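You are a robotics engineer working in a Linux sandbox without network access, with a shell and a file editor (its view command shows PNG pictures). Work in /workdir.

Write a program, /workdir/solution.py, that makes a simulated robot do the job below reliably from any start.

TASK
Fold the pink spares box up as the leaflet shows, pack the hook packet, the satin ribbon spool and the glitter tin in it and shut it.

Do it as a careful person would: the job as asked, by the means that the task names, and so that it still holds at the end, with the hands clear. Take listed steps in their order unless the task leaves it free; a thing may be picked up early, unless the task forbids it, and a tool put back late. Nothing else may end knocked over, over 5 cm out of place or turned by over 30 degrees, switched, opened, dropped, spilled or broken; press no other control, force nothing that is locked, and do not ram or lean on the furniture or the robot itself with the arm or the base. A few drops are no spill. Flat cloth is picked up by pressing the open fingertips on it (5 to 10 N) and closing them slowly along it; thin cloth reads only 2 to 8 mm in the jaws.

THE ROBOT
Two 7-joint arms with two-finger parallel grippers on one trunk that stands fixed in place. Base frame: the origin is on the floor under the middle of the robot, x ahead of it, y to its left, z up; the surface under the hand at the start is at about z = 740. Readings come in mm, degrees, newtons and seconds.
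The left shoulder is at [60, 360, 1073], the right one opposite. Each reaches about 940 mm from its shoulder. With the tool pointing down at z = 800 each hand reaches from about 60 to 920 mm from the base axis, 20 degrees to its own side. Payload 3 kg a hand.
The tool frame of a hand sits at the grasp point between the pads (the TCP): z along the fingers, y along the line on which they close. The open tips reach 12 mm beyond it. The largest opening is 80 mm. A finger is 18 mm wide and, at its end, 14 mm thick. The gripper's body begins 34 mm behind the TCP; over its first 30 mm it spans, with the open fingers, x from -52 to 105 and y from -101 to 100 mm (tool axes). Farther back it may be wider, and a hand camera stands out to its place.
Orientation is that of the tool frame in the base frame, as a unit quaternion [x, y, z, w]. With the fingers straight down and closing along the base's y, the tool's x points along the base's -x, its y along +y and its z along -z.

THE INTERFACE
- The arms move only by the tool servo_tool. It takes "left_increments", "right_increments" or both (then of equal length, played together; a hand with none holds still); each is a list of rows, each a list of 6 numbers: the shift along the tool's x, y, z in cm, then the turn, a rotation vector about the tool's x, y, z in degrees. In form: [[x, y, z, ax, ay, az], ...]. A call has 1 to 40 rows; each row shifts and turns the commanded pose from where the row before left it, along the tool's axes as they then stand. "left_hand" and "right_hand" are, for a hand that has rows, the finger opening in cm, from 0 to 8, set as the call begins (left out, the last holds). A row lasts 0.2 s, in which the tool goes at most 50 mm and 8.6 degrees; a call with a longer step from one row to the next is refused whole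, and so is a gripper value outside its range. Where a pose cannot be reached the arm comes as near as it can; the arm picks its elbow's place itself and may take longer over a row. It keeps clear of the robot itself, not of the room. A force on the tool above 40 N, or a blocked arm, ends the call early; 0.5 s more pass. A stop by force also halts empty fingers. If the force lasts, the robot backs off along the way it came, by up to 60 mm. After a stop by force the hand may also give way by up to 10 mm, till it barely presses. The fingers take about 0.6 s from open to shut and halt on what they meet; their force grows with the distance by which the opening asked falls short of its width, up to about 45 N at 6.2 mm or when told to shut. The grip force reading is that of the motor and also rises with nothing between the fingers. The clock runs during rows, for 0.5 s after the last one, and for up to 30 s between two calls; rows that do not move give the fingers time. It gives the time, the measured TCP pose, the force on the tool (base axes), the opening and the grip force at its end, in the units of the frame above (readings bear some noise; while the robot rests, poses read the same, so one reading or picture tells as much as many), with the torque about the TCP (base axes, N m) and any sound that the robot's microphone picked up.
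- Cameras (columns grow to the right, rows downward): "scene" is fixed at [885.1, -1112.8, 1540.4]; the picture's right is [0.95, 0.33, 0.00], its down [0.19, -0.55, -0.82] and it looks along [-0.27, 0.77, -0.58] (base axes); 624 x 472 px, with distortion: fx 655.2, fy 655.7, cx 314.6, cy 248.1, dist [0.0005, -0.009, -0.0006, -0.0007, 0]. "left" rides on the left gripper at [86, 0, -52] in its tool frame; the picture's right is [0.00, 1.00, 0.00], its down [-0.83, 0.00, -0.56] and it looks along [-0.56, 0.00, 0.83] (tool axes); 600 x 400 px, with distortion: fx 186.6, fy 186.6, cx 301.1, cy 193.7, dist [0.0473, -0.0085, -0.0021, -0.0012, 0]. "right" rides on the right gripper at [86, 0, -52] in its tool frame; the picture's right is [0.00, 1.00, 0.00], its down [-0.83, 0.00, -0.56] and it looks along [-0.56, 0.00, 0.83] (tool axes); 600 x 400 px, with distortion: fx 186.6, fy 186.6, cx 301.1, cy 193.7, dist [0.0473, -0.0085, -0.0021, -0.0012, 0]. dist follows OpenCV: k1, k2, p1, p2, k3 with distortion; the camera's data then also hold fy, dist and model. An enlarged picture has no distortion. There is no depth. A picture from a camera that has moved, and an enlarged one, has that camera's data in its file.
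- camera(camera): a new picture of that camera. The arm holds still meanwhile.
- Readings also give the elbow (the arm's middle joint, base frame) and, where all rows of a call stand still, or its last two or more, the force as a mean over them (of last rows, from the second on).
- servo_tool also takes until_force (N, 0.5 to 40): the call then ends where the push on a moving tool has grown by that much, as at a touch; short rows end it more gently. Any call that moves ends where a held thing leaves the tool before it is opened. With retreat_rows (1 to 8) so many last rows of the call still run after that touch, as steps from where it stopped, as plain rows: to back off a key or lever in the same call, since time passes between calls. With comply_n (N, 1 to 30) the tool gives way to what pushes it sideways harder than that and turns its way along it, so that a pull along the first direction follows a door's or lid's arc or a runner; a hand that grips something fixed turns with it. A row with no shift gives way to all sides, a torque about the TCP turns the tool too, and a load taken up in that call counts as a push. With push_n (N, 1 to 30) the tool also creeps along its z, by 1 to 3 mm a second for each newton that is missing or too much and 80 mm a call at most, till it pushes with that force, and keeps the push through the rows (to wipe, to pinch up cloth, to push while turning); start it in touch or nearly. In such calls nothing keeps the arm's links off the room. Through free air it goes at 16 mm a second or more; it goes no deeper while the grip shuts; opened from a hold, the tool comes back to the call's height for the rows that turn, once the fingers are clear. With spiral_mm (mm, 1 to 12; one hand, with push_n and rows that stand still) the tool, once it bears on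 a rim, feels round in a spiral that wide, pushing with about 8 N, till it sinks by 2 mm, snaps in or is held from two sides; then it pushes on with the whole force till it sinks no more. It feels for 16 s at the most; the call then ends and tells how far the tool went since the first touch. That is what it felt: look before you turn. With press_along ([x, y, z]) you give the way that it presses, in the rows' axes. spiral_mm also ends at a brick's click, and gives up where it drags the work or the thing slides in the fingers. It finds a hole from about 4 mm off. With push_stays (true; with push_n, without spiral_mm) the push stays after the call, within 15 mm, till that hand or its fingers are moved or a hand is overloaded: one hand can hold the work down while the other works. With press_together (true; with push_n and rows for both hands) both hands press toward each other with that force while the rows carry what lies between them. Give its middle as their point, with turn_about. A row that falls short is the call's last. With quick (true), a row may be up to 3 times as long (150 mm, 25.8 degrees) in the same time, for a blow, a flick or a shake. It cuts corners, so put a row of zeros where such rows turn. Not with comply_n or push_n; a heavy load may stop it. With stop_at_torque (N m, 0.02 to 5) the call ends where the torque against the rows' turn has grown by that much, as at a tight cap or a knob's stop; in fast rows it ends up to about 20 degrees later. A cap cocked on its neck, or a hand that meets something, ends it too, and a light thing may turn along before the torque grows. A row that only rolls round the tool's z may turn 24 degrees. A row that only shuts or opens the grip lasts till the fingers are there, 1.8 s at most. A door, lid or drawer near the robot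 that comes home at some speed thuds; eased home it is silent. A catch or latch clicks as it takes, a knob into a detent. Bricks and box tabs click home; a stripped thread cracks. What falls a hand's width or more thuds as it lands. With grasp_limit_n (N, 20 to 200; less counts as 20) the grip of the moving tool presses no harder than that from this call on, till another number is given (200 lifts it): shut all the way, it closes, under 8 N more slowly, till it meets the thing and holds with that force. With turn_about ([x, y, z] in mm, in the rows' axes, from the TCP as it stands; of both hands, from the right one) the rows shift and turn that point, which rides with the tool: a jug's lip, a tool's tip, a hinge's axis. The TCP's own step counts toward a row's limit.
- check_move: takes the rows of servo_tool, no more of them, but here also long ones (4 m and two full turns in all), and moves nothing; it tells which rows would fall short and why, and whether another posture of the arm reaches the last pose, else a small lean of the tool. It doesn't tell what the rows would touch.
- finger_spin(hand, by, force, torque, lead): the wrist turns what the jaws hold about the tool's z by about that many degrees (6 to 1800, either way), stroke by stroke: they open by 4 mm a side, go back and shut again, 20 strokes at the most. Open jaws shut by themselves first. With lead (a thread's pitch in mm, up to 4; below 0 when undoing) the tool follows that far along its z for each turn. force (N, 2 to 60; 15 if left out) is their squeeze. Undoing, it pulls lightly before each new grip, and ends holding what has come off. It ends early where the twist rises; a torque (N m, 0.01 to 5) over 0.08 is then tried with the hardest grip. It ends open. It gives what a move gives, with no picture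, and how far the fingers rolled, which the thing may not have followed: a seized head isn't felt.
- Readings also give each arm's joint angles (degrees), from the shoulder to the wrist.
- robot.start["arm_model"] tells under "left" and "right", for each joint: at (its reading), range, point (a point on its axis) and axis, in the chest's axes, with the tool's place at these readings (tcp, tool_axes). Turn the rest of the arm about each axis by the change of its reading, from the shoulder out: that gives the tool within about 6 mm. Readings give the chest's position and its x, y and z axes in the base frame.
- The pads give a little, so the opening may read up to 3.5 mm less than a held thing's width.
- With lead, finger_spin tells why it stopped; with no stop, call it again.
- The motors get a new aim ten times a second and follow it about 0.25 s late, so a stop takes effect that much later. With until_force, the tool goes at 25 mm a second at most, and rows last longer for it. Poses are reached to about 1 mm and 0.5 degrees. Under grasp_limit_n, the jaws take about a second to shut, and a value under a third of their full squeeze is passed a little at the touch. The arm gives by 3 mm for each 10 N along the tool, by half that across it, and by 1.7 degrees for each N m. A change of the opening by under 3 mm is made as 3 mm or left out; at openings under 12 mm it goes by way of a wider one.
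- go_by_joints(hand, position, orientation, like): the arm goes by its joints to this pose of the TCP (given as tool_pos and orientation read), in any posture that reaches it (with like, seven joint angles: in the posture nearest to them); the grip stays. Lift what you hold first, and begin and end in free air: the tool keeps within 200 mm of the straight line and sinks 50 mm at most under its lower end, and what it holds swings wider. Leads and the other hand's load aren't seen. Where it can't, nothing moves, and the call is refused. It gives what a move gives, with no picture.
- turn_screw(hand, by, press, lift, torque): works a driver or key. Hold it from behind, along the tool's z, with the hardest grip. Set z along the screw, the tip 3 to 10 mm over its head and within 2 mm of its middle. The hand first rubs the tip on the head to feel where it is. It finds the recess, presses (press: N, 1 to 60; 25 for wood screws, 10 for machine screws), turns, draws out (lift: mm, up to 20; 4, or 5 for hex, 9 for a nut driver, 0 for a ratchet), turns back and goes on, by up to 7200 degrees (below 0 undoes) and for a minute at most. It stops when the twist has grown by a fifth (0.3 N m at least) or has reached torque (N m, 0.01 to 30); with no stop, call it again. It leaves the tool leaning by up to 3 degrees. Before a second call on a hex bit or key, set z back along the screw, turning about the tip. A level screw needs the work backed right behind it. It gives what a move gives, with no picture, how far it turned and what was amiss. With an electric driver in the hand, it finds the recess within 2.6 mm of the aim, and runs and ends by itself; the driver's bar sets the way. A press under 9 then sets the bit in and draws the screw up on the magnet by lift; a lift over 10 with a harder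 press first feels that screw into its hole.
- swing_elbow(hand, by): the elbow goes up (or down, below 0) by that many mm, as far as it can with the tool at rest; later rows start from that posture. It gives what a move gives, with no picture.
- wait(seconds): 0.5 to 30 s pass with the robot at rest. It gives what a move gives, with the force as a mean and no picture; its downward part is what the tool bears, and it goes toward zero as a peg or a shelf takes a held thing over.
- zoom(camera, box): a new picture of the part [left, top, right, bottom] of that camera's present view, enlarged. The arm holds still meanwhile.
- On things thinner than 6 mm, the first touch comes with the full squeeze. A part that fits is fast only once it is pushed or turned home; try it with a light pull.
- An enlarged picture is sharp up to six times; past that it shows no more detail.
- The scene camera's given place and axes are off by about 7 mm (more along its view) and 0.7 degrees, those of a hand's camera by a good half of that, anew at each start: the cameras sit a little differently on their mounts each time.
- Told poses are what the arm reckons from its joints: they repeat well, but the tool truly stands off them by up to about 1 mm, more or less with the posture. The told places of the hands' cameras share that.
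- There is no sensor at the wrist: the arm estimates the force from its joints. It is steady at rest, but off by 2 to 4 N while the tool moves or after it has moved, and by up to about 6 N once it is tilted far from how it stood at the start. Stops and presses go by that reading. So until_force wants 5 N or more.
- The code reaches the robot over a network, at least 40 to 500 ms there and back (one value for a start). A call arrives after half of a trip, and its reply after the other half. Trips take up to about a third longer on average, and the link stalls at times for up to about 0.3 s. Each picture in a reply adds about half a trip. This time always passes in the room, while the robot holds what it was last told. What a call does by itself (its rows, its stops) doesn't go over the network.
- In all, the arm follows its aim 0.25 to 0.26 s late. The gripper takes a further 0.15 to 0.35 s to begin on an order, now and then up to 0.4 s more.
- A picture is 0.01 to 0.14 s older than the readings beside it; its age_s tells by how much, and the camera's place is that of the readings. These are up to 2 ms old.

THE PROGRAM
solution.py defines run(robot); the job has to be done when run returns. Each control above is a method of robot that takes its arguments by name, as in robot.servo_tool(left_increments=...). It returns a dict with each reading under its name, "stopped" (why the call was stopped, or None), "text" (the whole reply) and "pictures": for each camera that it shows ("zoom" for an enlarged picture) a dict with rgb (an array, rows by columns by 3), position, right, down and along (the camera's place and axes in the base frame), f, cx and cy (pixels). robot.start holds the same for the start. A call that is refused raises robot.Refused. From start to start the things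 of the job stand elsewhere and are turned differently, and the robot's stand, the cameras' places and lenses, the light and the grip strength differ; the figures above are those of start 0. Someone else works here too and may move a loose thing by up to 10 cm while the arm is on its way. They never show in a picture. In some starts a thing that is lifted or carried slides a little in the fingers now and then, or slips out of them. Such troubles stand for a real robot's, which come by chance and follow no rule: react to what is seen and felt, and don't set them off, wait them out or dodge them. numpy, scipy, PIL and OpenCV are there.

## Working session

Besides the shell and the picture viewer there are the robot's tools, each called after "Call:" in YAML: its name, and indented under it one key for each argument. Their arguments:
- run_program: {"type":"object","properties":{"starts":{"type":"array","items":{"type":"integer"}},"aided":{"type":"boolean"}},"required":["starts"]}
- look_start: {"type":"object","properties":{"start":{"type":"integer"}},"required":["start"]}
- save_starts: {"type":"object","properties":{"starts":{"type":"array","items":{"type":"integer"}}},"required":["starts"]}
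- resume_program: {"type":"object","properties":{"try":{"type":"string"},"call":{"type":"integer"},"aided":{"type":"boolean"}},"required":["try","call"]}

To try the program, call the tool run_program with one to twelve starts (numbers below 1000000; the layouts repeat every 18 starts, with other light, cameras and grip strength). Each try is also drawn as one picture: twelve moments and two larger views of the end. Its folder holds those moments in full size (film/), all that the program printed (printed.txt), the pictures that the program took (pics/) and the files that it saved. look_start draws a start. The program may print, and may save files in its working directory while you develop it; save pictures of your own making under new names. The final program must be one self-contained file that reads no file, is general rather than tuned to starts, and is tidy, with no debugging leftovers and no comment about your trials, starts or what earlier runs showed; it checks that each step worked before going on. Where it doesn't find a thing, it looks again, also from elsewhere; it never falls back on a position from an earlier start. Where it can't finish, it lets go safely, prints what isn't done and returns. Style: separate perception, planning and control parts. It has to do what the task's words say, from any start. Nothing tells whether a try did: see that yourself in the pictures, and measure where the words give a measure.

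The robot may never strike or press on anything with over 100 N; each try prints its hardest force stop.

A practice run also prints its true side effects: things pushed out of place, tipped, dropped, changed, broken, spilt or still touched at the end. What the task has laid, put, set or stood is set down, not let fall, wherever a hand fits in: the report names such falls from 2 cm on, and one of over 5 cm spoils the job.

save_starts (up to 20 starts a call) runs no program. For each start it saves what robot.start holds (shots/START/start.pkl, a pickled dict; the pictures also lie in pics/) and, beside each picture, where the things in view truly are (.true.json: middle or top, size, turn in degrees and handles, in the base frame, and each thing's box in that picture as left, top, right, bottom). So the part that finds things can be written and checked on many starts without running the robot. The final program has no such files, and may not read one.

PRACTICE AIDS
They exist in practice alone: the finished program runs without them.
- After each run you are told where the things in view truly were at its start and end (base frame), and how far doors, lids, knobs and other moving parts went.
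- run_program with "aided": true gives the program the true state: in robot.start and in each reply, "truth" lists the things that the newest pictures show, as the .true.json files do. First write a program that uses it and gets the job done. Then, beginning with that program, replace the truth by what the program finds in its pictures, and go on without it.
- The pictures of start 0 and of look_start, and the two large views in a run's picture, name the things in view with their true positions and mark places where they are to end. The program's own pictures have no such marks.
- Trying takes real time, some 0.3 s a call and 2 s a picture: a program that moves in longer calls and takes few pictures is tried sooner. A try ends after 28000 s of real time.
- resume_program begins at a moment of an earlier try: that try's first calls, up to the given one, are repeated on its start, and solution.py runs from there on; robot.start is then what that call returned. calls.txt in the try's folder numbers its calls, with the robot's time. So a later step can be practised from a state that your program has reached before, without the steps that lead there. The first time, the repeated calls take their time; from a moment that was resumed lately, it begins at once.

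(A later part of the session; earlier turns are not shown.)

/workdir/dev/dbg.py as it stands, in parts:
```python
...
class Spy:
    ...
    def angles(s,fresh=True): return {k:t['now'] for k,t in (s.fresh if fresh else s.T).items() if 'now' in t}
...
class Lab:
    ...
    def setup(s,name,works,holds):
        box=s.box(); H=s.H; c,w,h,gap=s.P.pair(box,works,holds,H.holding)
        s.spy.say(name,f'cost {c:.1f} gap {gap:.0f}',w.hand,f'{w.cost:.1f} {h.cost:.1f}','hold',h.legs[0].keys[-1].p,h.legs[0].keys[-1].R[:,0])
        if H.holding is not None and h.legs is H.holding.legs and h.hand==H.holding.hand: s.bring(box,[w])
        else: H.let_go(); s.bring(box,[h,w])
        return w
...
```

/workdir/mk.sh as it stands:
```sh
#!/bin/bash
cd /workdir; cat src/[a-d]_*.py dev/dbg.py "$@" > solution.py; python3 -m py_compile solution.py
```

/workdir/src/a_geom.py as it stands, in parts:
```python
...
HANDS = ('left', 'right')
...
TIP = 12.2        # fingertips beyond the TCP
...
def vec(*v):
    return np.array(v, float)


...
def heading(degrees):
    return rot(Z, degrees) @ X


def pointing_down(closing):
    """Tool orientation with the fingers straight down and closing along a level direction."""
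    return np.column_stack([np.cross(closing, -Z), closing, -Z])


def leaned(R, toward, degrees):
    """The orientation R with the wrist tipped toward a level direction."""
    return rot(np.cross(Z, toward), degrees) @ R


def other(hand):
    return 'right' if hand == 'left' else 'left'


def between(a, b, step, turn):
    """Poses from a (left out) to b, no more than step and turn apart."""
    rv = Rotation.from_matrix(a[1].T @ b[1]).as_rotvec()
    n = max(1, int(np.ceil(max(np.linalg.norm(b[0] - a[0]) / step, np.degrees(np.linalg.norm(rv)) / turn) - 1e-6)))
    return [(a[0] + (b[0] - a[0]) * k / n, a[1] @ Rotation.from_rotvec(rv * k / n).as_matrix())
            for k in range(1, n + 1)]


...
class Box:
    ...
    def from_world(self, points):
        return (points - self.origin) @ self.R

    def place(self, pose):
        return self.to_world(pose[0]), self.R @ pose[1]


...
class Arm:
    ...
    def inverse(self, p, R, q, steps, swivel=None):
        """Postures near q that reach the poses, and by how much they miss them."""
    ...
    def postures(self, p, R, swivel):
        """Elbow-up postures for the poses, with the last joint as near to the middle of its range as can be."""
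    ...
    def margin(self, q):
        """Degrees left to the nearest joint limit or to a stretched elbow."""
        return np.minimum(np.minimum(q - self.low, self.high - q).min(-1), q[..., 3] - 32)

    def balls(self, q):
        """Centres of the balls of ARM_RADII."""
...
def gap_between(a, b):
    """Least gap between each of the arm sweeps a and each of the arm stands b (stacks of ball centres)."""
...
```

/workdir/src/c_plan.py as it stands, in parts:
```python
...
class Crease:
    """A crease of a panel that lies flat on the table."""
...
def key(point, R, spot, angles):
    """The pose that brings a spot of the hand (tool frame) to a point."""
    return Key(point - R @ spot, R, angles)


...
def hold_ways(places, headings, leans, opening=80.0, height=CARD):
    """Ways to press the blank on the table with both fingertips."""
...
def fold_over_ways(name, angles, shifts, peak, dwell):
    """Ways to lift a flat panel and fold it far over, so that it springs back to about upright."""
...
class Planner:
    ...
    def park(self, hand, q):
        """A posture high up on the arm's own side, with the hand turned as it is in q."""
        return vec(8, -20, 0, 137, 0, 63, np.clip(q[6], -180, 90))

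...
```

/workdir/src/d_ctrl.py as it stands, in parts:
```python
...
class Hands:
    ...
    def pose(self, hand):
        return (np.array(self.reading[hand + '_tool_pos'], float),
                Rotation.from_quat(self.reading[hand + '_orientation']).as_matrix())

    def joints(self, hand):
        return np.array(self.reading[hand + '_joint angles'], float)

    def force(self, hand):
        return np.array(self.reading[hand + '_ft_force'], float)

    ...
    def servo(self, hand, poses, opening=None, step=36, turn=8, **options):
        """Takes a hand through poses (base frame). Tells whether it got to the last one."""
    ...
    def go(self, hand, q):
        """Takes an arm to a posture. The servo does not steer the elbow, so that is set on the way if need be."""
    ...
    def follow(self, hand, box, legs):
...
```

View /workdir/start0/pics/000_scene.png

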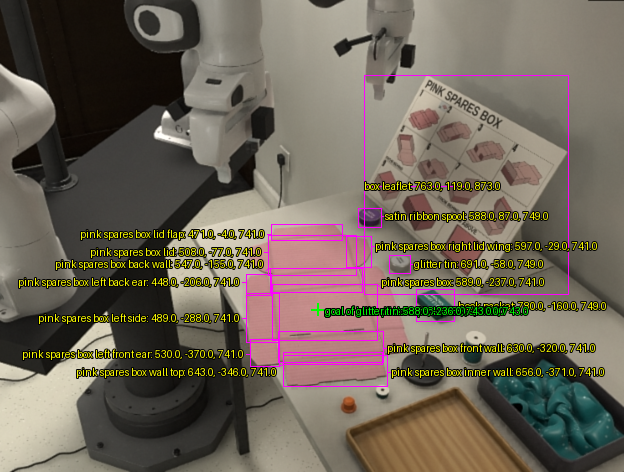

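```bash
cd /workdir && ls runs && cat runs/022_start3/log.txt | cut -c1-220 && echo ---- && cat runs/021_start3/log.txt | cut -c1-220; cat dev/x2.py
```

```text
002_start0
003_start1
004_start1
005_start1
006_start1
007_start1
008_start1
009_start1
010_start1
011_start1
012_start1
013_start1
014_start1
015_start0
016_start0
016_start1
016_start2
016_start3
017_start0
018_start3
019_start3
020_start3
021_start3
022_start3
1 2s go_by l 0 [ 590.9   17.8 1004.6] F [-0. -0. -0.] w 80.0  | [546.0, -200.0, 741.0] 51.0  
2 5s servo l 8 [ 531.  -188.2  879.7] F [ 1. -1.  1.] w 80.0  | [546.0, -200.0, 741.0] 51.0  
3 7s servo l 9 [ 530.4 -188.5  755.3] F [ 0. -0.  8.] w 80.0  | [547.0, -201.0, 741.0] 51.0  
4 9s servo l 8 [ 479.7 -147.7  755.2] F [ 2. -2.  7.] w 80.0  | [516.0, -177.0, 741.0] 50.0  
5 11s servo l 6 [ 479.5 -146.2  836.7] F [ 1. -1.  1.] w 80.0  row 5 (row 5: the arm would meet the other arm; short by 13.0 mm and 0.0 degrees) | [515.0, -176.0, 742.0] 50.0  
# LEG FAILED 2
# slid [ 0.1 39.4  0. ] -0.9974548184836607
# side+ cost 3.5 gap 19 left 0.6 0.0 hold [-58.   20.   15.2] [-1.  0.  0.]
6 14s go_by l 0 [ 493.3  299.9 1090.1] F [-0. -1. -0.] w 80.0  | [515.0, -176.0, 742.0] 50.0  
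7 15s servo l 2 [ 493.3  299.5 1090.6] F [ 0. -2. -0.] w 80.0  | [515.0, -176.0, 742.0] 50.0  
8 17s servo r 6 [ 462.6 -207.4  880.2] F [-0. -2.  0.] w 80.0  | [515.0, -176.0, 742.0] 50.0  
9 19s servo r 7 [ 463.2 -207.7  755.5] F [-1. -1.  2.] w 80.0  | [515.0, -176.0, 742.0] 50.0  
10 20s servo r 4 [ 463.2 -207.7  755.2] F [-6. -4. 20.] w 80.0  | [515.0, -176.0, 741.0] 50.0  
11 22s go_by l 0 [ 616.7   71.1 1002.8] F [ 1. -0.  1.] w 80.0  | [515.0, -176.0, 741.0] 50.0  
12 24s servo l 7 [613.3 -96.  879.2] F [ 1. -0. -0.] w 80.0  | [516.0, -176.0, 741.0] 50.0  
13 26s servo l 4 [611.3 -98.7 776.9] F [1. 0. 0.] w 50.0  | [516.0, -176.0, 741.0] 50.0  
14 30s servo l 16 [ 609.8 -100.7  762.3] F [ 0. -1.  0.] w 50.0  | [516.0, -176.0, 741.0] 50.0  
15 35s servo l 23 [ 610.  -100.3  773.6] F [ 1. -1.  2.] w 50.0  | [516.0, -176.0, 741.0] 50.0  side+=1
16 38s servo l 14 [634.8 -70.  784.2] F [ 0. -0.  0.] w 50.0  | [516.0, -176.0, 741.0] 50.0  side+=1
17 40s servo l 3 [635.1 -70.4 759.5] F [1. 0. 0.] w 0.0  | [516.0, -176.0, 741.0] 50.0  side+=1
18 44s servo l 18 [ 582.2 -133.8  777.8] F [ 0. -2.  1.] w 0.0  | [516.0, -176.0, 741.0] 50.0  side+=1
19 57s wait r 0 [ 464.4 -207.   755.1] F [-4. -3. 22.] w 80.0  | [516.0, -175.0, 741.0] 50.0  side+=1
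20 59s servo l 9 [ 608.3 -102.5  878.3] F [-0. -2.  1.] w 0.0  | [516.0, -175.0, 741.0] 50.0  side+=1
----
# [ 546.7 -201.3  740. ] 51.596036847785264
3 60s servo r 4 [ 490.5 -312.5  754.8] F [-1. -4.  3.] w 44.2  | [547.0, -201.0, 741.0] 52.0  
# pad [-143.2  -25.1    1.1] F [-3.6 -1.6  2.8] 0.1 [547.0, -201.0, 741.0]
4 60s servo r 2 [ 493.1 -309.1  755. ] F [-2. -4.  2.] w 44.0  | [547.0, -201.0, 741.0] 52.0  
# pad [-138.9  -25.     1.3] F [-3.9 -0.8  2.3] 0.1 [547.0, -201.0, 741.0]
5 61s servo r 2 [ 494.1 -307.8  755. ] F [-2. -5.  3.] w 44.2  | [547.0, -201.0, 741.0] 52.0  
# pad [-137.3  -25.     1.3] F [-5.  -1.2  3.2] 0.1 [547.0, -201.0, 741.0]
6 62s servo r 2 [ 494.4 -307.6  754.9] F [-4. -7.  4.] w 44.6  | [547.0, -201.0, 741.0] 52.0  
# pad [-136.9  -25.1    1.2] F [-8.4 -1.3  4.2] 0.0 [547.0, -201.0, 741.0]
8 63s servo r 2 [ 494.8 -307.3  754.8] F [ -8. -11.   5.] w 45.2  | [547.0, -201.0, 741.0] 52.0  
# pad [-136.5  -25.1    1.2] F [-13.2  -0.6   5.4] -0.0 [547.0, -201.0, 741.0]
9 64s servo r 2 [ 494.9 -307.4  755.1] F [ -4. -10.   0.] w 44.8  | [547.0, -201.0, 741.0] 52.0  
# pad [-136.5  -25.3    1.4] F [-10.8  -2.8   0.2] 0.3 [547.0, -201.0, 741.0]
10 65s servo r 2 [ 495.1 -307.2  757. ] F [-5. -9. -1.] w 44.8  | [547.0, -201.0, 741.0] 52.0  side-=3
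# pad [-136.2  -25.4    3.3] F [-10.1  -2.2  -1.2] 2.6 [547.0, -201.0, 741.0]
11 66s servo r 2 [ 495.3 -307.1  760.3] F [-4. -8. -2.] w 44.8  | [547.0, -201.0, 741.0] 52.0  side-=6
# pad [-135.9  -25.5    6.6] F [-9.1 -1.7 -1.6] 6.2 [547.0, -201.0, 741.0]
12 67s servo r 2 [ 496.1 -306.1  766.3] F [ -4. -10.  -3.] w 45.0  | [547.0, -201.0, 741.0] 52.0  side-=13
# pad [-134.7  -25.5   12.6] F [-10.1  -2.5  -3.2] 13.0 [547.0, -201.0, 741.0]
def run(robot):
    L=Lab(robot); H=L.H; S=L.spy; h='right'
    S.camera(camera='right'); S.camera(camera='scene'); box=L.box(); S.say(box.origin,box.yaw)
    c=Crease('side-',0); 
    R0=box.R.T@H.pose(h)[1]; flip=np.sign(R0[:,1]@c.out)
    def at(r,z,tilt,w):
        R=leaned(pointing_down(flip*c.out),c.out,tilt); return box.place(key(vec(-r,-25,z),R,vec(0,flip*w/2,TIP),None))
    def st(w):
        p,R=H.pose(h); S.say('pad',box.from_world(p+R@vec(0,flip*w/2,TIP)),'F',box.R.T@H.force(h),S.angles().get('side-'),S.T['pink spares box']['centre'])
    w=44
    H.servo(h,[at(145,8,4,w),at(144,2,4,w),at(143,0,4,w),at(143,0,4,w)],w); st(w)
    for r,z in((139,0),(137,0),(135,0),(133,0),(133,2),(133,4),(133,8),(132,14)):
        H.servo(h,[at(r,z,4,w)]*2); st(w)
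        if r==135: S.zoom(camera='right',box=[120,200,480,400])
```

```bash
cd /workdir && ls dev && for i in 1 2 3 4 5; do echo "== e$i"; cat dev/e$i.py | cut -c1-200; done
```

```text
dbg.py
e1.py
e10.py
e2.py
e3.py
e4.py
e5.py
e6.py
e7.py
e8.py
e9.py
fake.py
geo.py
kin.py
leaf.png
lib0.py
m.png
maps.png
mont.py
r2.py
rect.py
scenes0.png
scenes1.png
scenes2.png
t1.py
t2.py
tab.py
x1.py
x2.py
== e1
def run(robot):
    b=Bot(robot)
    print(type(robot.start['truth']), str(robot.start['truth'])[:300])
    t=b.T['box']; c=np.array(t['centre']); c[2]=740; B=rot([0,0,1],t['yaw'])
    W=lambda x,y,z: c+B@np.array([x,y,z],float)
    D=frame([0,0,-1],[0,1,0])
    r=b.go('left',[([500,330,1050],D)])
    print(r.keys(), r['text'], list(r['pictures']))
    # camera straight down above the blank
    Q=rot([0,1,0],34.2)@D
    for y in (-60,150):
        p=W(0,y,230)-Q@np.array([86,0,-52.])
        r=b.go('right',[(p,Q)]); print(b.pos('right'),p,r['right_joint angles'])
        r=b.cam('right'); print(r['text'],r['pictures']['right']['along'])
        robot.zoom(camera='right',box=[160,60,440,330])
    # finger close-up
    Q=frame([0,0,-1],[1,0,0])
    r=b.go('right',[(W(0,0,200),D),(W(-60,-60,30),frame([0,0,-1],[-.3,1,0]))],grip=0)
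    r=b.go('right',[(W(-60,-60,8),None)],step=3,until_force=6); print(r['text'])
    for i in range(2):
        r=b.take(robot.servo_tool(right_increments=[[0,0,0,0,0,0]]*3)); print(b.pos('right'),b.F('right'))
    r=b.take(robot.servo_tool(right_increments=[[0,0,0.1,0,0,0]]*2)); print(b.pos('right'),b.F('right'))
    for i in range(2):
        r=b.take(robot.servo_tool(right_increments=[[0,0,0,0,0,0]]*3)); print(b.pos('right'),b.F('right'))
    r=b.take(robot.wait(seconds=1)); print(b.pos('right'),b.F('right'))
    r=b.take(robot.servo_tool(right_increments=[[0,0,-0.1,0,0,0]]*2)); print(b.pos('right'),b.F('right'))
    r=b.take(robot.servo_tool(right_increments=[[0,0,-0.1,0,0,0]]*2)); print(b.pos('right'),b.F('right'))
    b.pics=robot.start['pictures']
    b.zoomat('scene',b.pos('right')+[0,0,40],90)
== e2
def run(robot):
    b=Bot(robot); W,B=setup(b); X,Y,Z=B.T
    H=rot(-Y,-20)@zx(-Z,X)
    b.go('left',[([500,250,1000],None),(W(30,0,120),H),(tcp(W(30,0,8),H),H)],grip=0)
    b.hold('left',20); print(b.pos('left'),b.F('left'))
    Q=zx(-Z,-X)
    tipat=lambda x,z: tcp(W(x,0,z),Q,(-9,0,12))
    b.go('right',[(W(-160,0,150),Q),(tipat(-143,6),Q)],grip=0)
    b.go('right',[(b.pos('right')-[0,0,10],None)],step=3,until_force=5); print(b.pos('right'),b.F('right'))
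    z0=b.pos('right')[2]-752
    def st():
        p=B.T@(b.pos('right')-W(0,0,0)); q=B.T@(b.cmd['right'][0]-W(0,0,0)); print('cmd',q+[9,0,-12-z0],'tip',p+[9,0,-12-z0],'F',B.T@b.F('right'),'FL',B.T@b.F('left'),b.angles().get('left side'),b.T['
    b.go('right',[(tipat(-143,z0+0.5),Q)]); st()
    for x in (-138,-136,-134):
        b.go('right',[(tipat(x,z0+0.5),Q)]); st()
    for a in (3,6,10,15,20,30,40,50,60):
        r=47.5-a*0.05; b.go('right',[(tipat(-86.5-r*np.cos(np.radians(a)),z0+0.5+r*np.sin(np.radians(a))),Q)],step=2); st()
        if a in(10,60): shot(b,W(-80,0,30),100)
== e3
def run(robot):
    b=Bot(robot); W,B=setup(b); X,Y,Z=B.T
    H=rot(-Y,-25)@zx(-Z,X)
    b.go('left',[([500,250,1000],None),(W(50,0,120),H),(tcp(W(50,0,8),H),H)],grip=0)
    b.hold('left',25); print(b.pos('left'),b.F('left'))
    Q=rot(Y,-4)@frame(-Z,X)      # outer finger lower
    print(B.T@Q)
    off=np.array([0,-40,12.])
    tipat=lambda x,z,Q=Q: tcp(W(x,0,z),Q,off)
    b.go('right',[(W(-160,0,150),Q),(tipat(-143,6),Q)],grip=80)
    b.go('right',[(b.pos('right')-[0,0,10],None)],step=3,until_force=5)
    tip=lambda p,R: B.T@(p+R@off-W(0,0,0))
    z0=tip(b.pos('right'),b.R('right'))[2]; print(z0)
    def st():
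        print('cmd',tip(*b.cmd['right']),'tip',tip(b.pos('right'),b.R('right')),'F',B.T@b.F('right'),b.angles().get('left side'),b.T['box']['centre'])
    b.go('right',[(tipat(-143,z0+0.2),Q)]); st()
    for x in (-137,-134):
        b.go('right',[(tipat(x,z0+0.2),Q)]); st()
    arc=lambda a,r: (tipat(-86.5-r*np.cos(np.radians(a)),z0+0.2+r*np.sin(np.radians(a))),Q)
    b.go('right',[arc(a,47.5-a*0.1) for a in (5,10,15,20)]); st()
    shot(b,W(-80,0,30),100)
    for a in (30,40,50,60):
        b.go('right',[arc(a,47.5-a*0.15)],step=4); st()
    shot(b,W(-80,0,30),100)
    # spring-back test by pushing with the tip
    for a in (60,75,90,105):
        b.go('right',[arc(a,38)],step=4); st()
        b.go('right',[arc(a-20,38)],step=4); st()
        b.go('right',[arc(a-40,38)],step=4); st()
== e4
def run(robot):
    b=Bot(robot); W,B=setup(b); X,Y,Z=B.T
    H=rot(-Y,-25)@zx(-Z,X)
    b.go('left',[([500,250,1000],None),(W(50,0,120),H),(tcp(W(50,0,8),H),H)],grip=0)
    b.hold('left',20)
    hg=Hinge(W(-86.5,0,1.5),-X,Z,50.5)
    def st(m=''): print(m,'F',B.T@b.F('right'),b.angles().get('left side'),b.T['box']['centre'])
    padlift(b,'right',hg,25); st('lifted')
    if b.angles()['left side']<10: print(open('log.txt').read()); return
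    Q=rot(hg.ax,-25)@zx(-Z,X)
    b.go('right',[(b.cmd['right'][0]-X*15,None),(b.cmd['right'][0]-X*45+Z*30,None)]); st('released')
    p,_=pushpose(hg,10,Q); p[2]=740+0.5+12*np.cos(np.radians(25))+9*np.sin(np.radians(25))
    b.go('right',[(p-X*30+Z*40,Q),(p-X*10+Z*15,Q),(p-X*10+Z*5,Q),(p-X*10+Z*2,Q),(p-X*10+Z,Q)],grip=0); st()
    b.go('right',[(p-X*2,Q)]); st()
    shot(b,W(-110,0,30),70)
    last=15
    for a in (40,60,80,100,120,135):
        b.go('right',[pushpose(hg,t,Q) for t in np.arange(last,a+1,5)]); st(f'push {a}')
        if a in(60,135): shot(b,W(-80,0,30),100)
        last=max(15,a//2//5*5-5)
        b.go('right',[pushpose(hg,t,Q) for t in np.arange(a,last-1,-5)]); st(f'  back {last}')
    for i in range(2): b.take(robot.wait(seconds=10)); st('wait')
== e5
def run(robot):
    b=Bot(robot); W,B=setup(b); X,Y,Z=B.T
    hg=Hinge(W(-86.5,0,1.5),-X,Z,50.5); sgn=1; h='right'
    Q=rot(hg.ax,-4)@frame(-Z,-sgn*hg.o); off=np.array([0,-40.*sgn,12])
    E=hg.at(0,hg.L,0); T=lambda P:(tcp(P,Q,off),Q)
    path=[T(E+hg.o*7+Z*100),T(E+hg.o*7+Z*20),T(E+hg.o*7+Z*10),T(E+hg.o*7+Z*5),T(E+hg.o*7+Z*4)]
    rows=b.rows(h,b.dense(h,path,40,8)); print(np.array(rows))
    print(robot.check_move(right_increments=rows))
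    r=b.go(h,path,grip=80); print({k:v for k,v in r.items() if k not in('truth','text') and 'left' not in k}); print(r['text'][-500:])
```

View /workdir/dev/maps.png

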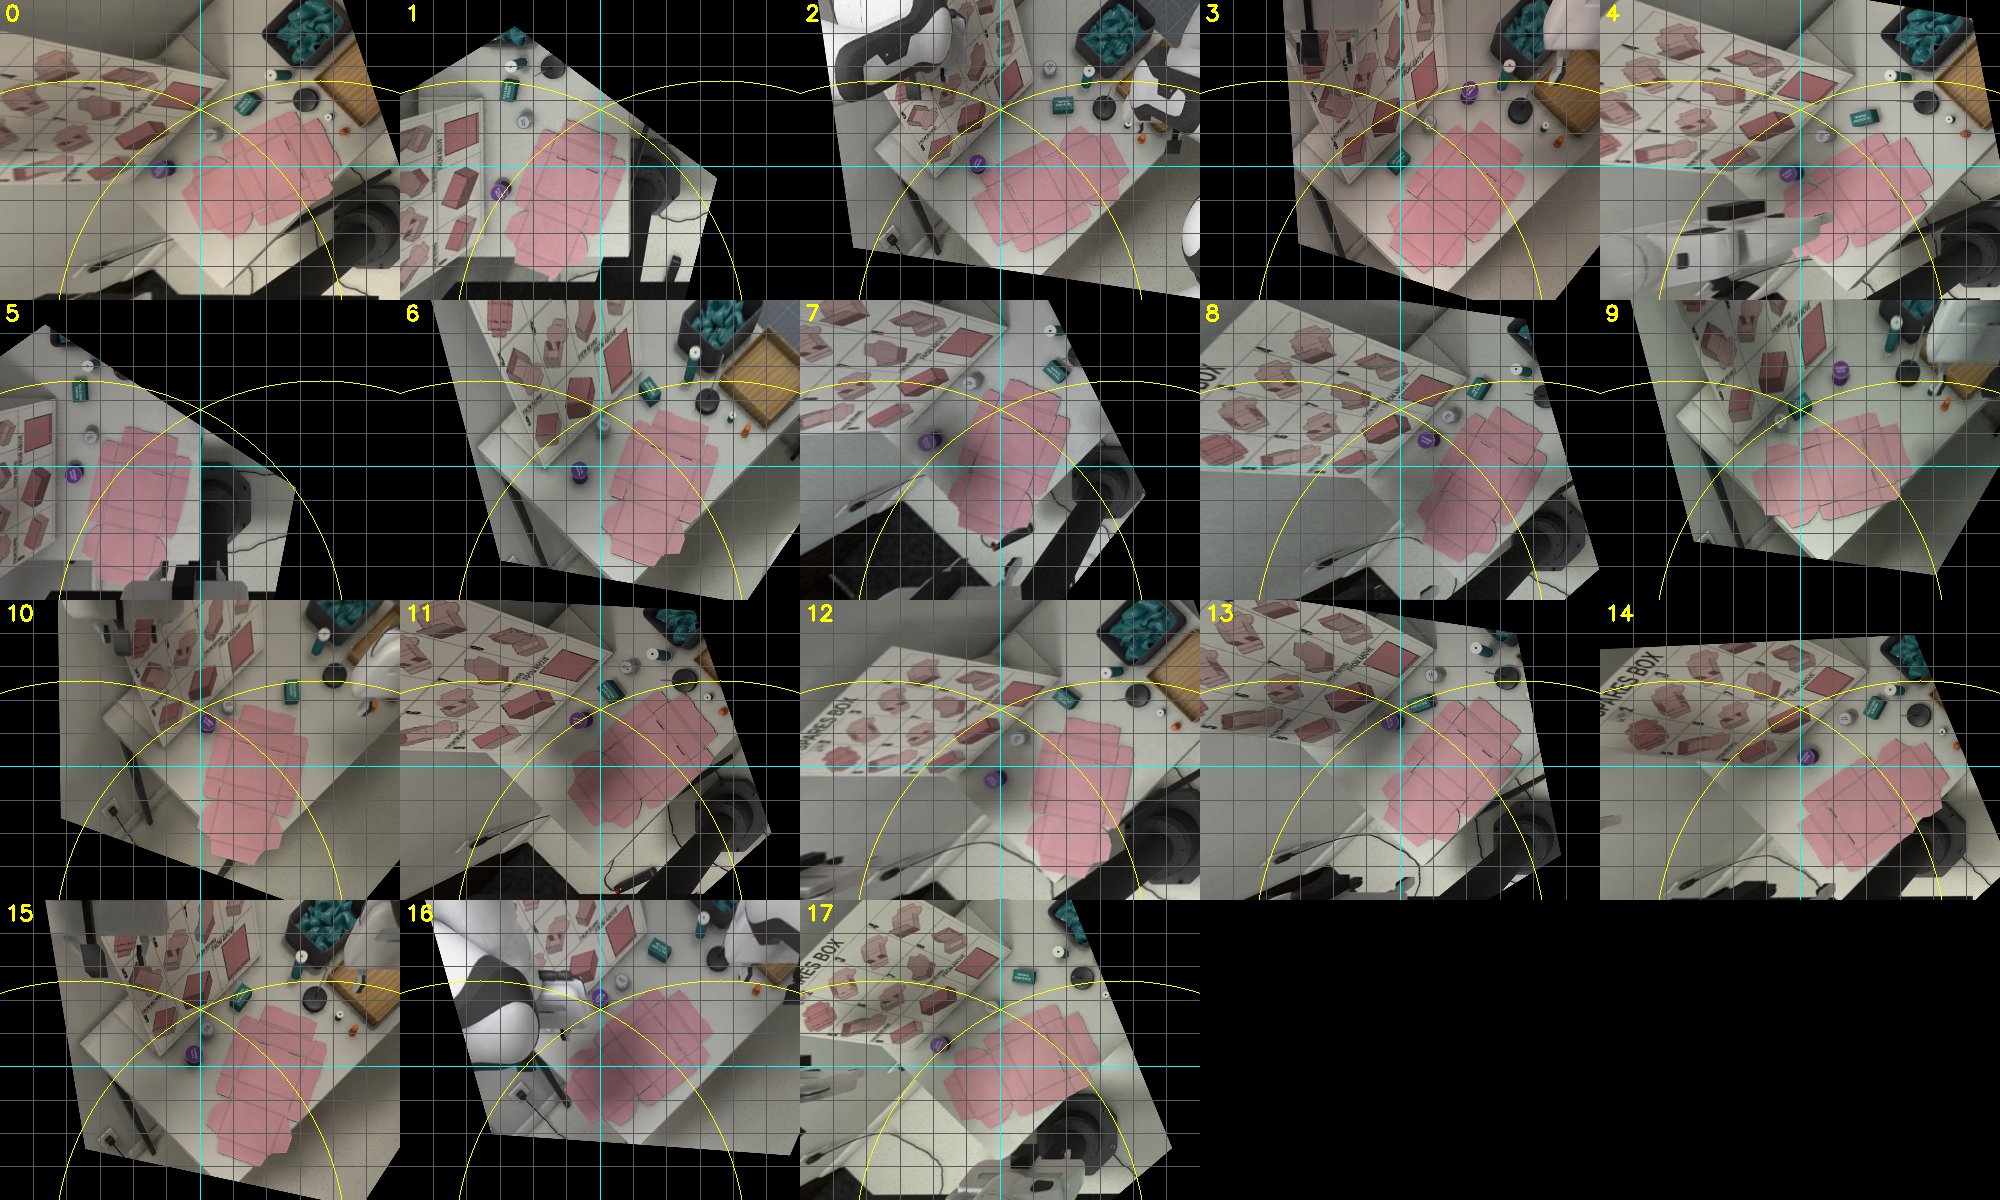

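```bash
cd /workdir && cat > dev/x3.py <<'EOF'
def run(robot):
    L=Lab(robot); H=L.H; S=L.spy; A=lambda: dict(L.box().angles)
    out=open('trials.txt','a')
    for s,t in((1,'+'),(-1,'-')):
        name='side'+t
        w=L.setup(name,fold_over_ways(name,A(),(0,25,-25),133,12)[::3],hold_ways([(-s*58,y) for y in(-20,0,20)],(90,270),(0,10,-10,20,-20)))
        h=w.hand; c=Crease(name,0); k0=w.legs[0].keys[-1]; flip=np.sign(k0.R[:,1]@c.out)
        H.follow(h,L.box(),w.legs[:1])
        def trial(op,tilt,zc,pre,still,lift,split):
            box=L.box(); spot=vec(0,flip*op/2,TIP)
            R=leaned(pointing_down(flip*c.out),c.out,tilt)
            at=lambda g,z: box.place(key(vec(s*(137+g),0,z),R,spot,None))
            def st():
                p,Rr=H.pose(h); q=box.from_world(p+Rr@spot); F=box.R.T@H.force(h)
                return f'[{s*q[0]-137:.1f} z{q[2]:.1f} F{s*F[0]:.0f},{F[2]:.0f}]'
            H.servo(h,[at(7,12)],op)
            a=[at(7,6),at(7,2),at(7,zc),at(7,zc)]
            b=[at(3,zc),at(0,zc),at(-pre/2,zc)]+[at(-pre,zc)]*(1+still)
            d=[at(-pre,z) for z in np.arange(zc+lift,6.9,lift)]+[at(-pre,7)]
            log=''
            if split:
                for part in(a,b,d): H.servo(h,part); log+=st()
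            else: H.servo(h,a+b+d); log+=st()
            print(name,h,(op,tilt,zc,pre,still,lift,split),log,'=>',S.angles().get(name),S.T['pink spares box']['centre'],file=out,flush=True)
            H.servo(h,[at(3,7),at(7,9)])
        for args in [(50,4,-1.5,4.5,1,2,1),(50,4,-1.5,4.5,1,2,0),(50,4,0,4.5,1,2,0),(50,4,0,4.5,1,2,1),(80,4,0,4.5,1,2,1),(80,4,0,4.5,1,2,0),(80,2.5,0,4.5,1,2,1),(80,2.5,0,4.5,1,2,0),
                     (80,2.5,-1.5,4.5,1,2,0),(80,2.5,-1.5,7,1,2,0),(80,2.5,-1.5,2.5,1,2,0),(80,2.5,-1.5,4.5,4,2,0),(80,2.5,-1.5,4.5,1,1,0),(80,2.5,-1.5,4.5,1,4,0),(80,1.5,-1.5,4.5,1,2,0),(80,1.5,-1.5,4.5,1,2,1),
                     (50,4,-1.5,7,1,2,0),(50,4,-1.5,4.5,4,1,0)]:
            trial(*args)
        p,R=H.pose(h); H.servo(h,[(p+110*Z,R)])
EOF
./mk.sh dev/x3.py && python3 dev/fake.py 3 2>&1 | tail -3; rm -f trials.txt log.txt
```

```text
# side+ cost 1.7 gap 31 left 0.0 1.6 hold [-53.7 -20.   17.5] [-0.9  0.  -0.3]
# side- cost 1.7 gap 31 right 0.0 1.6 hold [ 53.7 -20.   17.5] [ 0.9 -0.  -0.3]
```

Call:
run_program:
  starts: [3]
  aided: true

```text
start 3: the program ran to its end; ended at 180 s after 143 calls; force stops 1, the hardest at 40 N; side effects: spares box is still touched; spares box front is still touched; picture: runs/023_start3/film.png
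truly, at the start (base frame, mm): pink spares box middle [546.0, -200.0, 741.0], turned 51.0 degrees; hook packet middle [607.0, -2.0, 749.0], turned 135.0 degrees; pink spares box inside top [545.0, -199.0, 743.0], turned 51.0 degrees; satin ribbon spool middle [805.0, -209.0, 749.0], turned -39.0 degrees; glitter tin middle [714.0, -92.0, 749.0], turned 47.0 degrees; box leaflet middle [759.0, 66.0, 873.0], turned -45.0 degrees; pink spares box left side middle [476.0, -288.0, 741.0], turned to -0.0 degrees (shut 90.0, open 0.0); pink spares box right lid wing middle [467.0, -8.0, 741.0], turned to 0.0 degrees (shut 90.0, open 0.0); pink spares box left back ear middle [405.0, -231.0, 741.0], turned to 0.0 degrees (shut 90.0, open 0.0); pink spares box left front ear middle [549.0, -346.0, 741.0], turned to -0.0 degrees (shut 90.0, open 0.0); pink spares box right back ear middle [544.0, -55.0, 741.0], turned to 0.0 degrees (shut 90.0, open 0.0); pink spares box back wall middle [474.0, -143.0, 741.0], turned to -0.0 degrees (shut 90.0, open 0.0); pink spares box front wall middle [618.0, -258.0, 741.0], turned to -0.0 degrees (shut 90.0, open 0.0); pink spares box left lid wing middle [341.0, -165.0, 741.0], turned to 0.0 degrees (shut 90.0, open 0.0); pink spares box wall top middle [641.0, -276.0, 741.0], turned to -0.0 degrees (shut 90.0, open 0.0); pink spares box lid middle [406.0, -88.0, 741.0], turned to -0.0 degrees (shut 90.0, open 0.0)
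truly, at the end (base frame, mm): pink spares box middle [566.0, -178.0, 741.0], turned 51.0 degrees; hook packet middle [607.0, -2.0, 749.0], turned 135.0 degrees; pink spares box inside top [564.0, -177.0, 743.0], turned 51.0 degrees; satin ribbon spool middle [805.0, -209.0, 749.0], turned -39.0 degrees; glitter tin middle [714.0, -92.0, 749.0], turned 47.0 degrees; pink spares box front wall middle [638.0, -236.0, 742.0], turned to 0.0 degrees (shut 90.0, open 0.0); pink spares box right side middle [636.0, -91.0, 742.0], turned to 0.8 degrees (shut 90.0, open 0.0); pink spares box wall top middle [660.0, -254.0, 742.0], turned to -0.0 degrees (shut 90.0, open 0.0); pink spares box right front ear middle [708.0, -149.0, 742.0], turned to 0.0 degrees (shut 90.0, open 0.0); pink spares box back wall middle [494.0, -120.0, 741.0], turned to 0.0 degrees (shut 90.0, open 0.0); pink spares box left side middle [495.0, -266.0, 742.0], turned to 1.3 degrees (shut 90.0, open 0.0); pink spares box inner wall middle [682.0, -272.0, 742.0], turned to -0.0 degrees (shut 90.0, open 0.0); pink spares box right back ear middle [564.0, -33.0, 742.0], turned to 0.1 degrees (shut 90.0, open 0.0); pink spares box left front ear middle [568.0, -323.0, 742.0], turned to -0.0 degrees (shut 90.0, open 0.0); pink spares box left back ear middle [424.0, -208.0, 742.0], turned to 0.0 degrees (shut 90.0, open 0.0); pink spares box lid middle [426.0, -66.0, 741.0], turned to -0.0 degrees (shut 90.0, open 0.0)
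truly, parts that move: pink spares box left side turns from 90 (shut) to 0 (open) degrees: -0 at the start, -0 to 6 on the way, 1.3 at the end; pink spares box right lid wing turns from 90 (shut) to 0 (open) degrees: 0 at the start, 0 to 0 on the way, 0 at the end; pink spares box left back ear turns from 90 (shut) to 0 (open) degrees: 0 at the start, 0 to 0.1 on the way, 0 at the end; pink spares box left front ear turns from 90 (shut) to 0 (open) degrees: -0 at the start, -0 to -0 on the way, -0 at the end; pink spares box right back ear turns from 90 (shut) to 0 (open) degrees: 0 at the start, 0 to 0.1 on the way, 0.1 at the end; pink spares box back wall turns from 90 (shut) to 0 (open) degrees: -0 at the start, -0 to 0.2 on the way, 0 at the end; pink spares box front wall turns from 90 (shut) to 0 (open) degrees: -0 at the start, -0 to -0 on the way, 0 at the end; pink spares box left lid wing turns from 90 (shut) to 0 (open) degrees: 0 at the start, 0 to 0 on the way, 0 at the end
```

```bash
cd /workdir && cat runs/023_start3/trials.txt; grep -n -i "stop\|force\|#" runs/023_start3/log.txt | cut -c1-250; head -14 runs/023_start3/log.txt | cut -c1-200
```

```text
side+ left (50, 4, -1.5, 4.5, 1, 2, 1) [23.9 z136.1 F-0,1][24.0 z136.1 F-0,1][23.9 z136.1 F-0,1] => 0.0 [546.0, -200.0, 741.0]
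side+ left (50, 4, -1.5, 4.5, 1, 2, 0) [23.9 z136.1 F-1,1] => 0.0 [546.0, -200.0, 741.0]
side+ left (50, 4, 0, 4.5, 1, 2, 0) [24.0 z136.1 F-0,1] => 0.0 [546.0, -200.0, 741.0]
side+ left (50, 4, 0, 4.5, 1, 2, 1) [23.9 z136.1 F-0,1][23.9 z136.1 F-0,1][24.0 z136.1 F-0,1] => 0.0 [546.0, -200.0, 741.0]
side+ left (80, 4, 0, 4.5, 1, 2, 1) [38.9 z134.9 F0,2][38.9 z134.9 F0,2][38.9 z134.9 F0,1] => 0.0 [546.0, -200.0, 741.0]
side+ left (80, 4, 0, 4.5, 1, 2, 0) [38.9 z134.9 F0,1] => 0.0 [546.0, -200.0, 741.0]
side+ left (80, 2.5, 0, 4.5, 1, 2, 1) [38.9 z134.9 F0,1][38.9 z134.9 F0,1][38.9 z134.9 F0,1] => 0.0 [546.0, -200.0, 741.0]
side+ left (80, 2.5, 0, 4.5, 1, 2, 0) [38.9 z134.9 F0,2] => 0.0 [546.0, -200.0, 741.0]
side+ left (80, 2.5, -1.5, 4.5, 1, 2, 0) [38.9 z134.9 F0,1] => 0.0 [546.0, -200.0, 741.0]
side+ left (80, 2.5, -1.5, 7, 1, 2, 0) [38.9 z134.9 F0,1] => 0.0 [546.0, -200.0, 741.0]
side+ left (80, 2.5, -1.5, 2.5, 1, 2, 0) [38.8 z134.9 F0,1] => 0.0 [546.0, -200.0, 741.0]
side+ left (80, 2.5, -1.5, 4.5, 4, 2, 0) [38.8 z134.9 F0,1] => 0.0 [547.0, -200.0, 741.0]
side+ left (80, 2.5, -1.5, 4.5, 1, 1, 0) [38.7 z134.9 F0,1] => 0.0 [547.0, -200.0, 741.0]
side+ left (80, 2.5, -1.5, 4.5, 1, 4, 0) [38.7 z134.9 F0,1] => 0.0 [547.0, -200.0, 741.0]
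side+ left (80, 1.5, -1.5, 4.5, 1, 2, 0) [38.7 z134.9 F0,1] => 0.0 [547.0, -200.0, 741.0]
side+ left (80, 1.5, -1.5, 4.5, 1, 2, 1) [38.6 z134.9 F0,2][38.6 z134.9 F0,2][38.6 z134.9 F0,2] => 0.0 [547.0, -200.0, 741.0]
side+ left (50, 4, -1.5, 7, 1, 2, 0) [23.3 z136.0 F-0,2] => 0.0 [547.0, -200.0, 741.0]
side+ left (50, 4, -1.5, 4.5, 4, 1, 0) [23.3 z136.1 F-0,1] => 0.0 [547.0, -200.0, 741.0]
side- right (50, 4, -1.5, 4.5, 1, 2, 1) [6.4 z1.2 F0,8][-0.6 z1.0 F12,8][-2.1 z6.1 F9,0] => 5.7 [549.0, -200.0, 741.0]
side- right (50, 4, -1.5, 4.5, 1, 2, 0) [-1.3 z5.8 F10,-3] => 5.5 [549.0, -200.0, 741.0]
side- right (50, 4, 0, 4.5, 1, 2, 0) [-1.3 z6.3 F9,-3] => 6.0 [549.0, -200.0, 741.0]
side- right (50, 4, 0, 4.5, 1, 2, 1) [7.5 z1.0 F2,3][-0.6 z1.1 F12,4][-1.1 z6.3 F10,-2] => 5.9 [549.0, -200.0, 741.0]
side- right (80, 4, 0, 4.5, 1, 2, 1) [8.6 z1.1 F1,4][0.1 z0.9 F10,3][-0.4 z5.0 F9,-3] => 4.8 [549.0, -200.0, 741.0]
side- right (80, 4, 0, 4.5, 1, 2, 0) [-0.4 z4.9 F6,-2] => 4.6 [549.0, -200.0, 741.0]
side- right (80, 2.5, 0, 4.5, 1, 2, 1) [8.8 z0.8 F3,4][0.1 z0.5 F11,3][-0.3 z5.1 F8,-2] => 5.5 [550.0, -200.0, 741.0]
side- right (80, 2.5, 0, 4.5, 1, 2, 0) [-0.4 z5.4 F7,-2] => 5.5 [550.0, -200.0, 741.0]
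side- right (80, 2.5, -1.5, 4.5, 1, 2, 0) [-0.5 z5.2 F6,-3] => 5.7 [550.0, -200.0, 741.0]
side- right (80, 2.5, -1.5, 7, 1, 2, 0) [-0.9 z4.9 F13,-0] => 5.5 [550.0, -199.0, 741.0]
side- right (80, 2.5, -1.5, 2.5, 1, 2, 0) [2.6 z0.6 F2,-0] => 0.6 [550.0, -199.0, 741.0]
side- right (80, 2.5, -1.5, 4.5, 4, 2, 0) [-4.4 z6.7 F0,-2] => 1.0 [552.0, -195.0, 741.0]
side- right (80, 2.5, -1.5, 4.5, 1, 1, 0) [-3.3 z6.6 F2,-2] => 1.1 [555.0, -192.0, 741.0]
side- right (80, 2.5, -1.5, 4.5, 1, 4, 0) [-3.2 z6.1 F5,-1] => 3.6 [557.0, -189.0, 743.0]
side- right (80, 1.5, -1.5, 4.5, 1, 2, 0) [-3.1 z6.2 F4,-2] => 3.6 [559.0, -187.0, 743.0]
side- right (80, 1.5, -1.5, 4.5, 1, 2, 1) [7.5 z0.9 F4,8][-2.2 z0.7 F9,9][-3.3 z5.9 F5,-3] => 3.5 [561.0, -185.0, 743.0]
side- right (50, 4, -1.5, 7, 1, 2, 0) [-5.4 z6.5 F2,-1] => 1.4 [564.0, -181.0, 741.0]
side- right (50, 4, -1.5, 4.5, 4, 1, 0) [-3.5 z6.1 F2,-1] => 1.4 [566.0, -178.0, 741.0]
1:# side+ cost 1.7 gap 31 left 0.0 1.6 hold [-53.7 -20.   17.5] [-0.9  0.  -0.3]
72:# side- cost 1.7 gap 31 right 0.0 1.6 hold [ 53.7 -20.   17.5] [ 0.9 -0.  -0.3]
120:118 138s servo r 14 [ 487.3 -277.1  754. ] F [-1. -2. -0.] w 80.0 stopped in row 9 (right hand): the force on the tool passed its limit  | [550.0, -199.0, 741.0] 51.0  
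# side+ cost 1.7 gap 31 left 0.0 1.6 hold [-53.7 -20.   17.5] [-0.9  0.  -0.3]
1 3s servo r 9 [ 528.2 -254.9  883.1] F [-1.  0.  0.] w 80.0  | [546.0, -200.0, 741.0] 51.0  
2 5s servo r 7 [ 528.  -254.9  757.4] F [-1. -1.  1.] w 80.0  | [546.0, -200.0, 741.0] 51.0  
3 6s servo r 4 [ 528.  -254.9  757. ] F [-4. -0. 21.] w 80.0  | [546.0, -200.0, 741.0] 51.0  
4 9s servo l 9 [625.4 -88.5 889.6] F [ 1. -1.  1.] w 80.0  row 9 (row 9: the arm would meet the other arm; short by 17.0 mm and 2.0 degrees) | [546.0, -200.0, 741.0] 51.0  
5 10s servo l 4 [625.  -88.3 890. ] F [ 1. -1.  1.] w 50.0  row 1 (row 1: the arm would meet the other arm; short by 18.0 mm and 2.0 degrees) | [546.0, -200.0, 741.0] 51.0  
6 11s servo l 4 [625.  -88.3 890. ] F [ 1. -2.  1.] w 50.0  row 1 (row 1: the arm would meet the other arm; short by 31.0 mm and 1.0 degrees) | [546.0, -200.0, 741.0] 51.0  
7 12s servo l 7 [625.  -88.3 890. ] F [ 1. -2.  1.] w 50.0  row 1 (row 1: the arm would meet the other arm; short by 33.0 mm and 1.0 degrees) | [546.0, -200.0, 741.0] 51.0  
8 12s servo l 8 [625.  -88.2 890. ] F [ 1. -1.  1.] w 50.0  row 1 (row 1: the arm would meet the other arm; short by 35.0 mm and 1.0 degrees) | [546.0, -200.0, 741.0] 51.0  
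9 13s servo l 8 [625.  -88.3 890. ] F [ 1. -1.  1.] w 50.0  row 1 (row 1: the arm would meet the other arm; short by 35.0 mm and 1.0 degrees) | [546.0, -200.0, 741.0] 51.0  
10 14s servo l 5 [625.  -88.3 890. ] F [ 1. -2.  1.] w 50.0  row 1 (row 1: the arm would meet the other arm; short by 33.0 mm and 1.0 degrees) | [546.0, -200.0, 741.0] 51.0  
11 15s servo l 4 [625.  -88.2 890. ] F [ 1. -2.  1.] w 50.0  row 1 (row 1: the arm would meet the other arm; short by 31.0 mm and 1.0 degrees) | [546.0, -200.0, 741.0] 51.0  
12 15s servo l 17 [625.  -88.3 890. ] F [ 1. -2.  1.] w 50.0  row 1 (row 1: the arm would meet the other arm; short by 33.0 mm and 1.0 degrees) | [546.0, -200.0, 741.0] 51.0  
13 16s servo l 5 [625.  -88.3 890. ] F [ 1. -2.  1.] w 50.0  row 1 (row 1: the arm would meet the other arm; short by 33.0 mm and 1.0 degrees) | [546.0, -200.0, 741.0] 51.0  
```

```bash
cd /workdir && grep -l "would" runs/*/printed.txt runs/*/log.txt; grep -h "would" runs/*/printed.txt | cut -c1-600 | head -5; cat dev/fake.py; sed -n 1,12p runs/023_start3/calls.txt | cut -c1-200
```

```text
runs/009_start1/printed.txt
runs/022_start3/log.txt
runs/023_start3/log.txt
{'stopped': None, 'text': 'right hand would fall short: row 4 (row 4: the arm would meet the other arm; short by 18.0 mm and 3.0 degrees; another posture of the arm reaches the last pose)', 'right hand would fall short': 'row 4 (row 4: the arm would meet the other arm; short by 18.0 mm and 3.0 degrees; another posture of the arm reaches the last pose)', 'truth': [{'name': 'pink spares box', 'centre': [542.0, 85.0, 741.0], 'size': [173.0, 133.0, 3.0], 'yaw': 68.0, 'tilt': 0, 'foot_top_z': [740.0, 743.0]}, {'name': 'hook packet', 'centre': [822.0, 257.0, 749.0], 'size': [60.0, 38.0, 18.0], 'yaw'
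{'stopped': None, 'time': 8.6, 'right_tool_pos': [504.6, -18.3, 873.6], 'right_orientation': [0.169, 0.985, 0.028, 0.007], 'right_ft_force': [-0.1, 0.7, 1.2], 'right_moment': [0.17, 0.15, -0.11], 'right_grip_width': 80.1, 'right_finger_force': 0.0, 'right_joint angles': [32.5, 18.5, 4.7, 127.3, 0.3, 31.3, 56.2], 'right_elbow': [206.9, -257.9, 1347.0], 'right hand out of reach, approached as far as the arm can': 'row 4 (row 4: the arm would meet the other arm; short by 18.0 mm and 3.0 degrees)', "right joints allow a turn about the tool's z of": [100.0, 0.0], 'chest position': [-0.4, -0.0, 1073
right hand out of reach, approached as far as the arm can: row 4 (row 4: the arm would meet the other arm; short by 18.0 mm and 3.0 degrees)
"""kinematic stand-in for smoke tests: python3 dev/fake.py N"""
import sys,pickle,json,os,numpy as np
os.chdir('/tmp'); open('log.txt','w')
G={}; exec(compile(open('/workdir/solution.py').read(),'solution.py','exec'),G)
Rot=G['Rotation']
class Fake:
    class Refused(Exception): pass
    def __init__(s,n):
        s.start=pickle.load(open(f'/workdir/shots/{n}/start.pkl','rb')); s.start['truth']=json.load(open(f'/workdir/shots/{n}/pics/000_scene.true.json'))['things']
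        s.A={h:G['Arm'](s.start,h) for h in('left','right')}; s.q={h:s.A[h].zero.copy() for h in s.A}; s.t=0; s.cmd={h:s.fk(h) for h in s.A}; s.w={h:80. for h in s.A}
    def fk(s,h): p,R,_,_=s.A[h].forward(s.q[h][None]); return p[0],R[0]
    def rep(s,**k):
        r={k:v for k,v in s.start.items() if k not in('pictures','arm_model')}; r.update(time=s.t,text='chest axes',**k)
        for h in s.A: p,R=s.fk(h); r.update({h+'_tool_pos':p.tolist(),h+'_orientation':Rot.from_matrix(R).as_quat().tolist(),h+'_joint angles':s.q[h].tolist(),h+'_grip_width':s.w[h]})
        return r
    def servo_tool(s,**k):
        for h in s.A:
            rows=k.get(h+'_increments')
            if not rows: continue
            assert len(rows)<=40
            if h+'_hand' in k: s.w[h]=k[h+'_hand']*10
            for r in np.array(rows):
                assert np.linalg.norm(r[:3])<=5*(3 if k.get('quick') else 1) and np.linalg.norm(r[3:])<=8.6*(3 if k.get('quick') else 1),r
                p,R=s.cmd[h]; s.cmd[h]=(p+R@r[:3]*10,R@Rot.from_rotvec(r[3:],degrees=True).as_matrix())
                q,e=s.A[h].inverse(s.cmd[h][0][None],s.cmd[h][1][None],s.q[h][None],5); s.q[h]=q[0]; s.t+=.2
                if e[0]>2: print('out of reach',h,e,q); return s.rep(**{h+' hand out of reach':1})
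        s.t+=.7; return s.rep()
    def go_by_joints(s,hand,position,orientation,like):
        s.t+=2+np.abs(np.array(like)-s.q[hand]).max()/50; s.q[hand]=np.array(like); s.cmd[hand]=s.fk(hand); return s.rep()
    def wait(s,seconds): s.t+=seconds; return s.rep()
    def camera(s,camera): return s.rep(pictures=s.start['pictures'])
    def zoom(s,camera,box): return s.rep(pictures={'zoom':s.start['pictures'][camera]})
f=Fake(int(sys.argv[1])); G['run'](f); print('ok',round(f.t),'s'); print(''.join(l for l in open('log.txt') if l[0]=='#'))
1 3.1 s servo_tool
2 5.1 s servo_tool
3 6.4 s servo_tool
4 8.8 s servo_tool
5 10.1 s servo_tool
6 10.8 s servo_tool
7 11.6 s servo_tool
8 12.3 s servo_tool
9 13.1 s servo_tool
10 13.8 s servo_tool
11 14.6 s servo_tool
12 15.4 s servo_tool
```

```bash
cd /workdir && cat > dev/x4.py <<'EOF'
def run(robot):
    import pickle
    L=Lab(robot); H=L.H; S=L.spy; P=L.P; rng=np.random.default_rng(int(abs(robot.start['left_tool_pos'][0])*10)); data=[]
    def rand_R():
        return leaned(pointing_down(heading(rng.uniform(0,360))),heading(rng.uniform(0,360)),rng.uniform(0,25))
    for n in range(14):
        hs=HANDS[n%2]; hm=other(hs); sg=1 if hs=='left' else -1
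        H.go(hm,P.park(hm,H.joints(hm)))
        while True:
            p=vec(rng.uniform(450,580),rng.uniform(-120,30),1000); R=rand_R()
            q,m=P.arms[hs].postures(p[None],R[None],np.array([0.]))
            if m[0]<1 and P.arms[hs].margin(q)[0]>10: break
        H.go(hs,q[0]); qs=H.joints(hs); stand=P.arms[hs].balls(qs[None]); arm=P.arms[hm]; q0=H.joints(hm)
        for k in range(22):
            for tries in range(200):
                d=heading(-sg*90+rng.uniform(-90,90)); Rm=rand_R(); dz=rng.choice([0,0,rng.uniform(-60,130)])
                ps=[p+d*r+dz*Z for r in np.arange(300,20,-2.)]
                q1,m=arm.postures(ps[0][None],Rm[None],np.array([0.]))
                if m[0]>1 or arm.margin(q1)[0]<10 or abs(q1[0,6]-q0[6])>150: continue
                qq=q0[None]
                for pp,RR in between(H.pose(hm),(ps[0],Rm),30,8): qq=arm.inverse(pp[None],RR[None],qq,3)[0]
                if arm.margin(qq)[0]<8 or gap_between(arm.balls(qq)[None],stand)[0,0]<70: continue
                Q=[]
                for pp in ps: qq,m=arm.inverse(pp[None],Rm[None],qq,3); Q.append(qq[0])
                Q=np.array(Q); g=gap_between(arm.balls(Q)[:,None],stand)[:,0]
                if g.min()>0: continue
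                i0=np.argmax(g<85); idx=np.arange(i0,len(ps),2)[:36]
                if arm.margin(Q[idx]).min()<5: continue
                break
            path=[H.aim[hm],(ps[0],Rm)]+[(ps[i],Rm) for i in idx]
            rows=[[*(a[1].T@(b[0]-a[0])/10),*Rotation.from_matrix(a[1].T@b[1]).as_rotvec(degrees=True)] for a,b in zip(path,path[1:])]
            try: r=S.check_move(**{hm+'_increments':np.array(rows).tolist()})
            except S.Refused: continue
            data.append(dict(hs=hs,qs=qs,Q=Q[idx],g=g[idx],text=r['text'][:400]))
    pickle.dump(data,open('coll.pkl','wb'))
EOF
./mk.sh dev/x4.py
```

```text
(no output)
```

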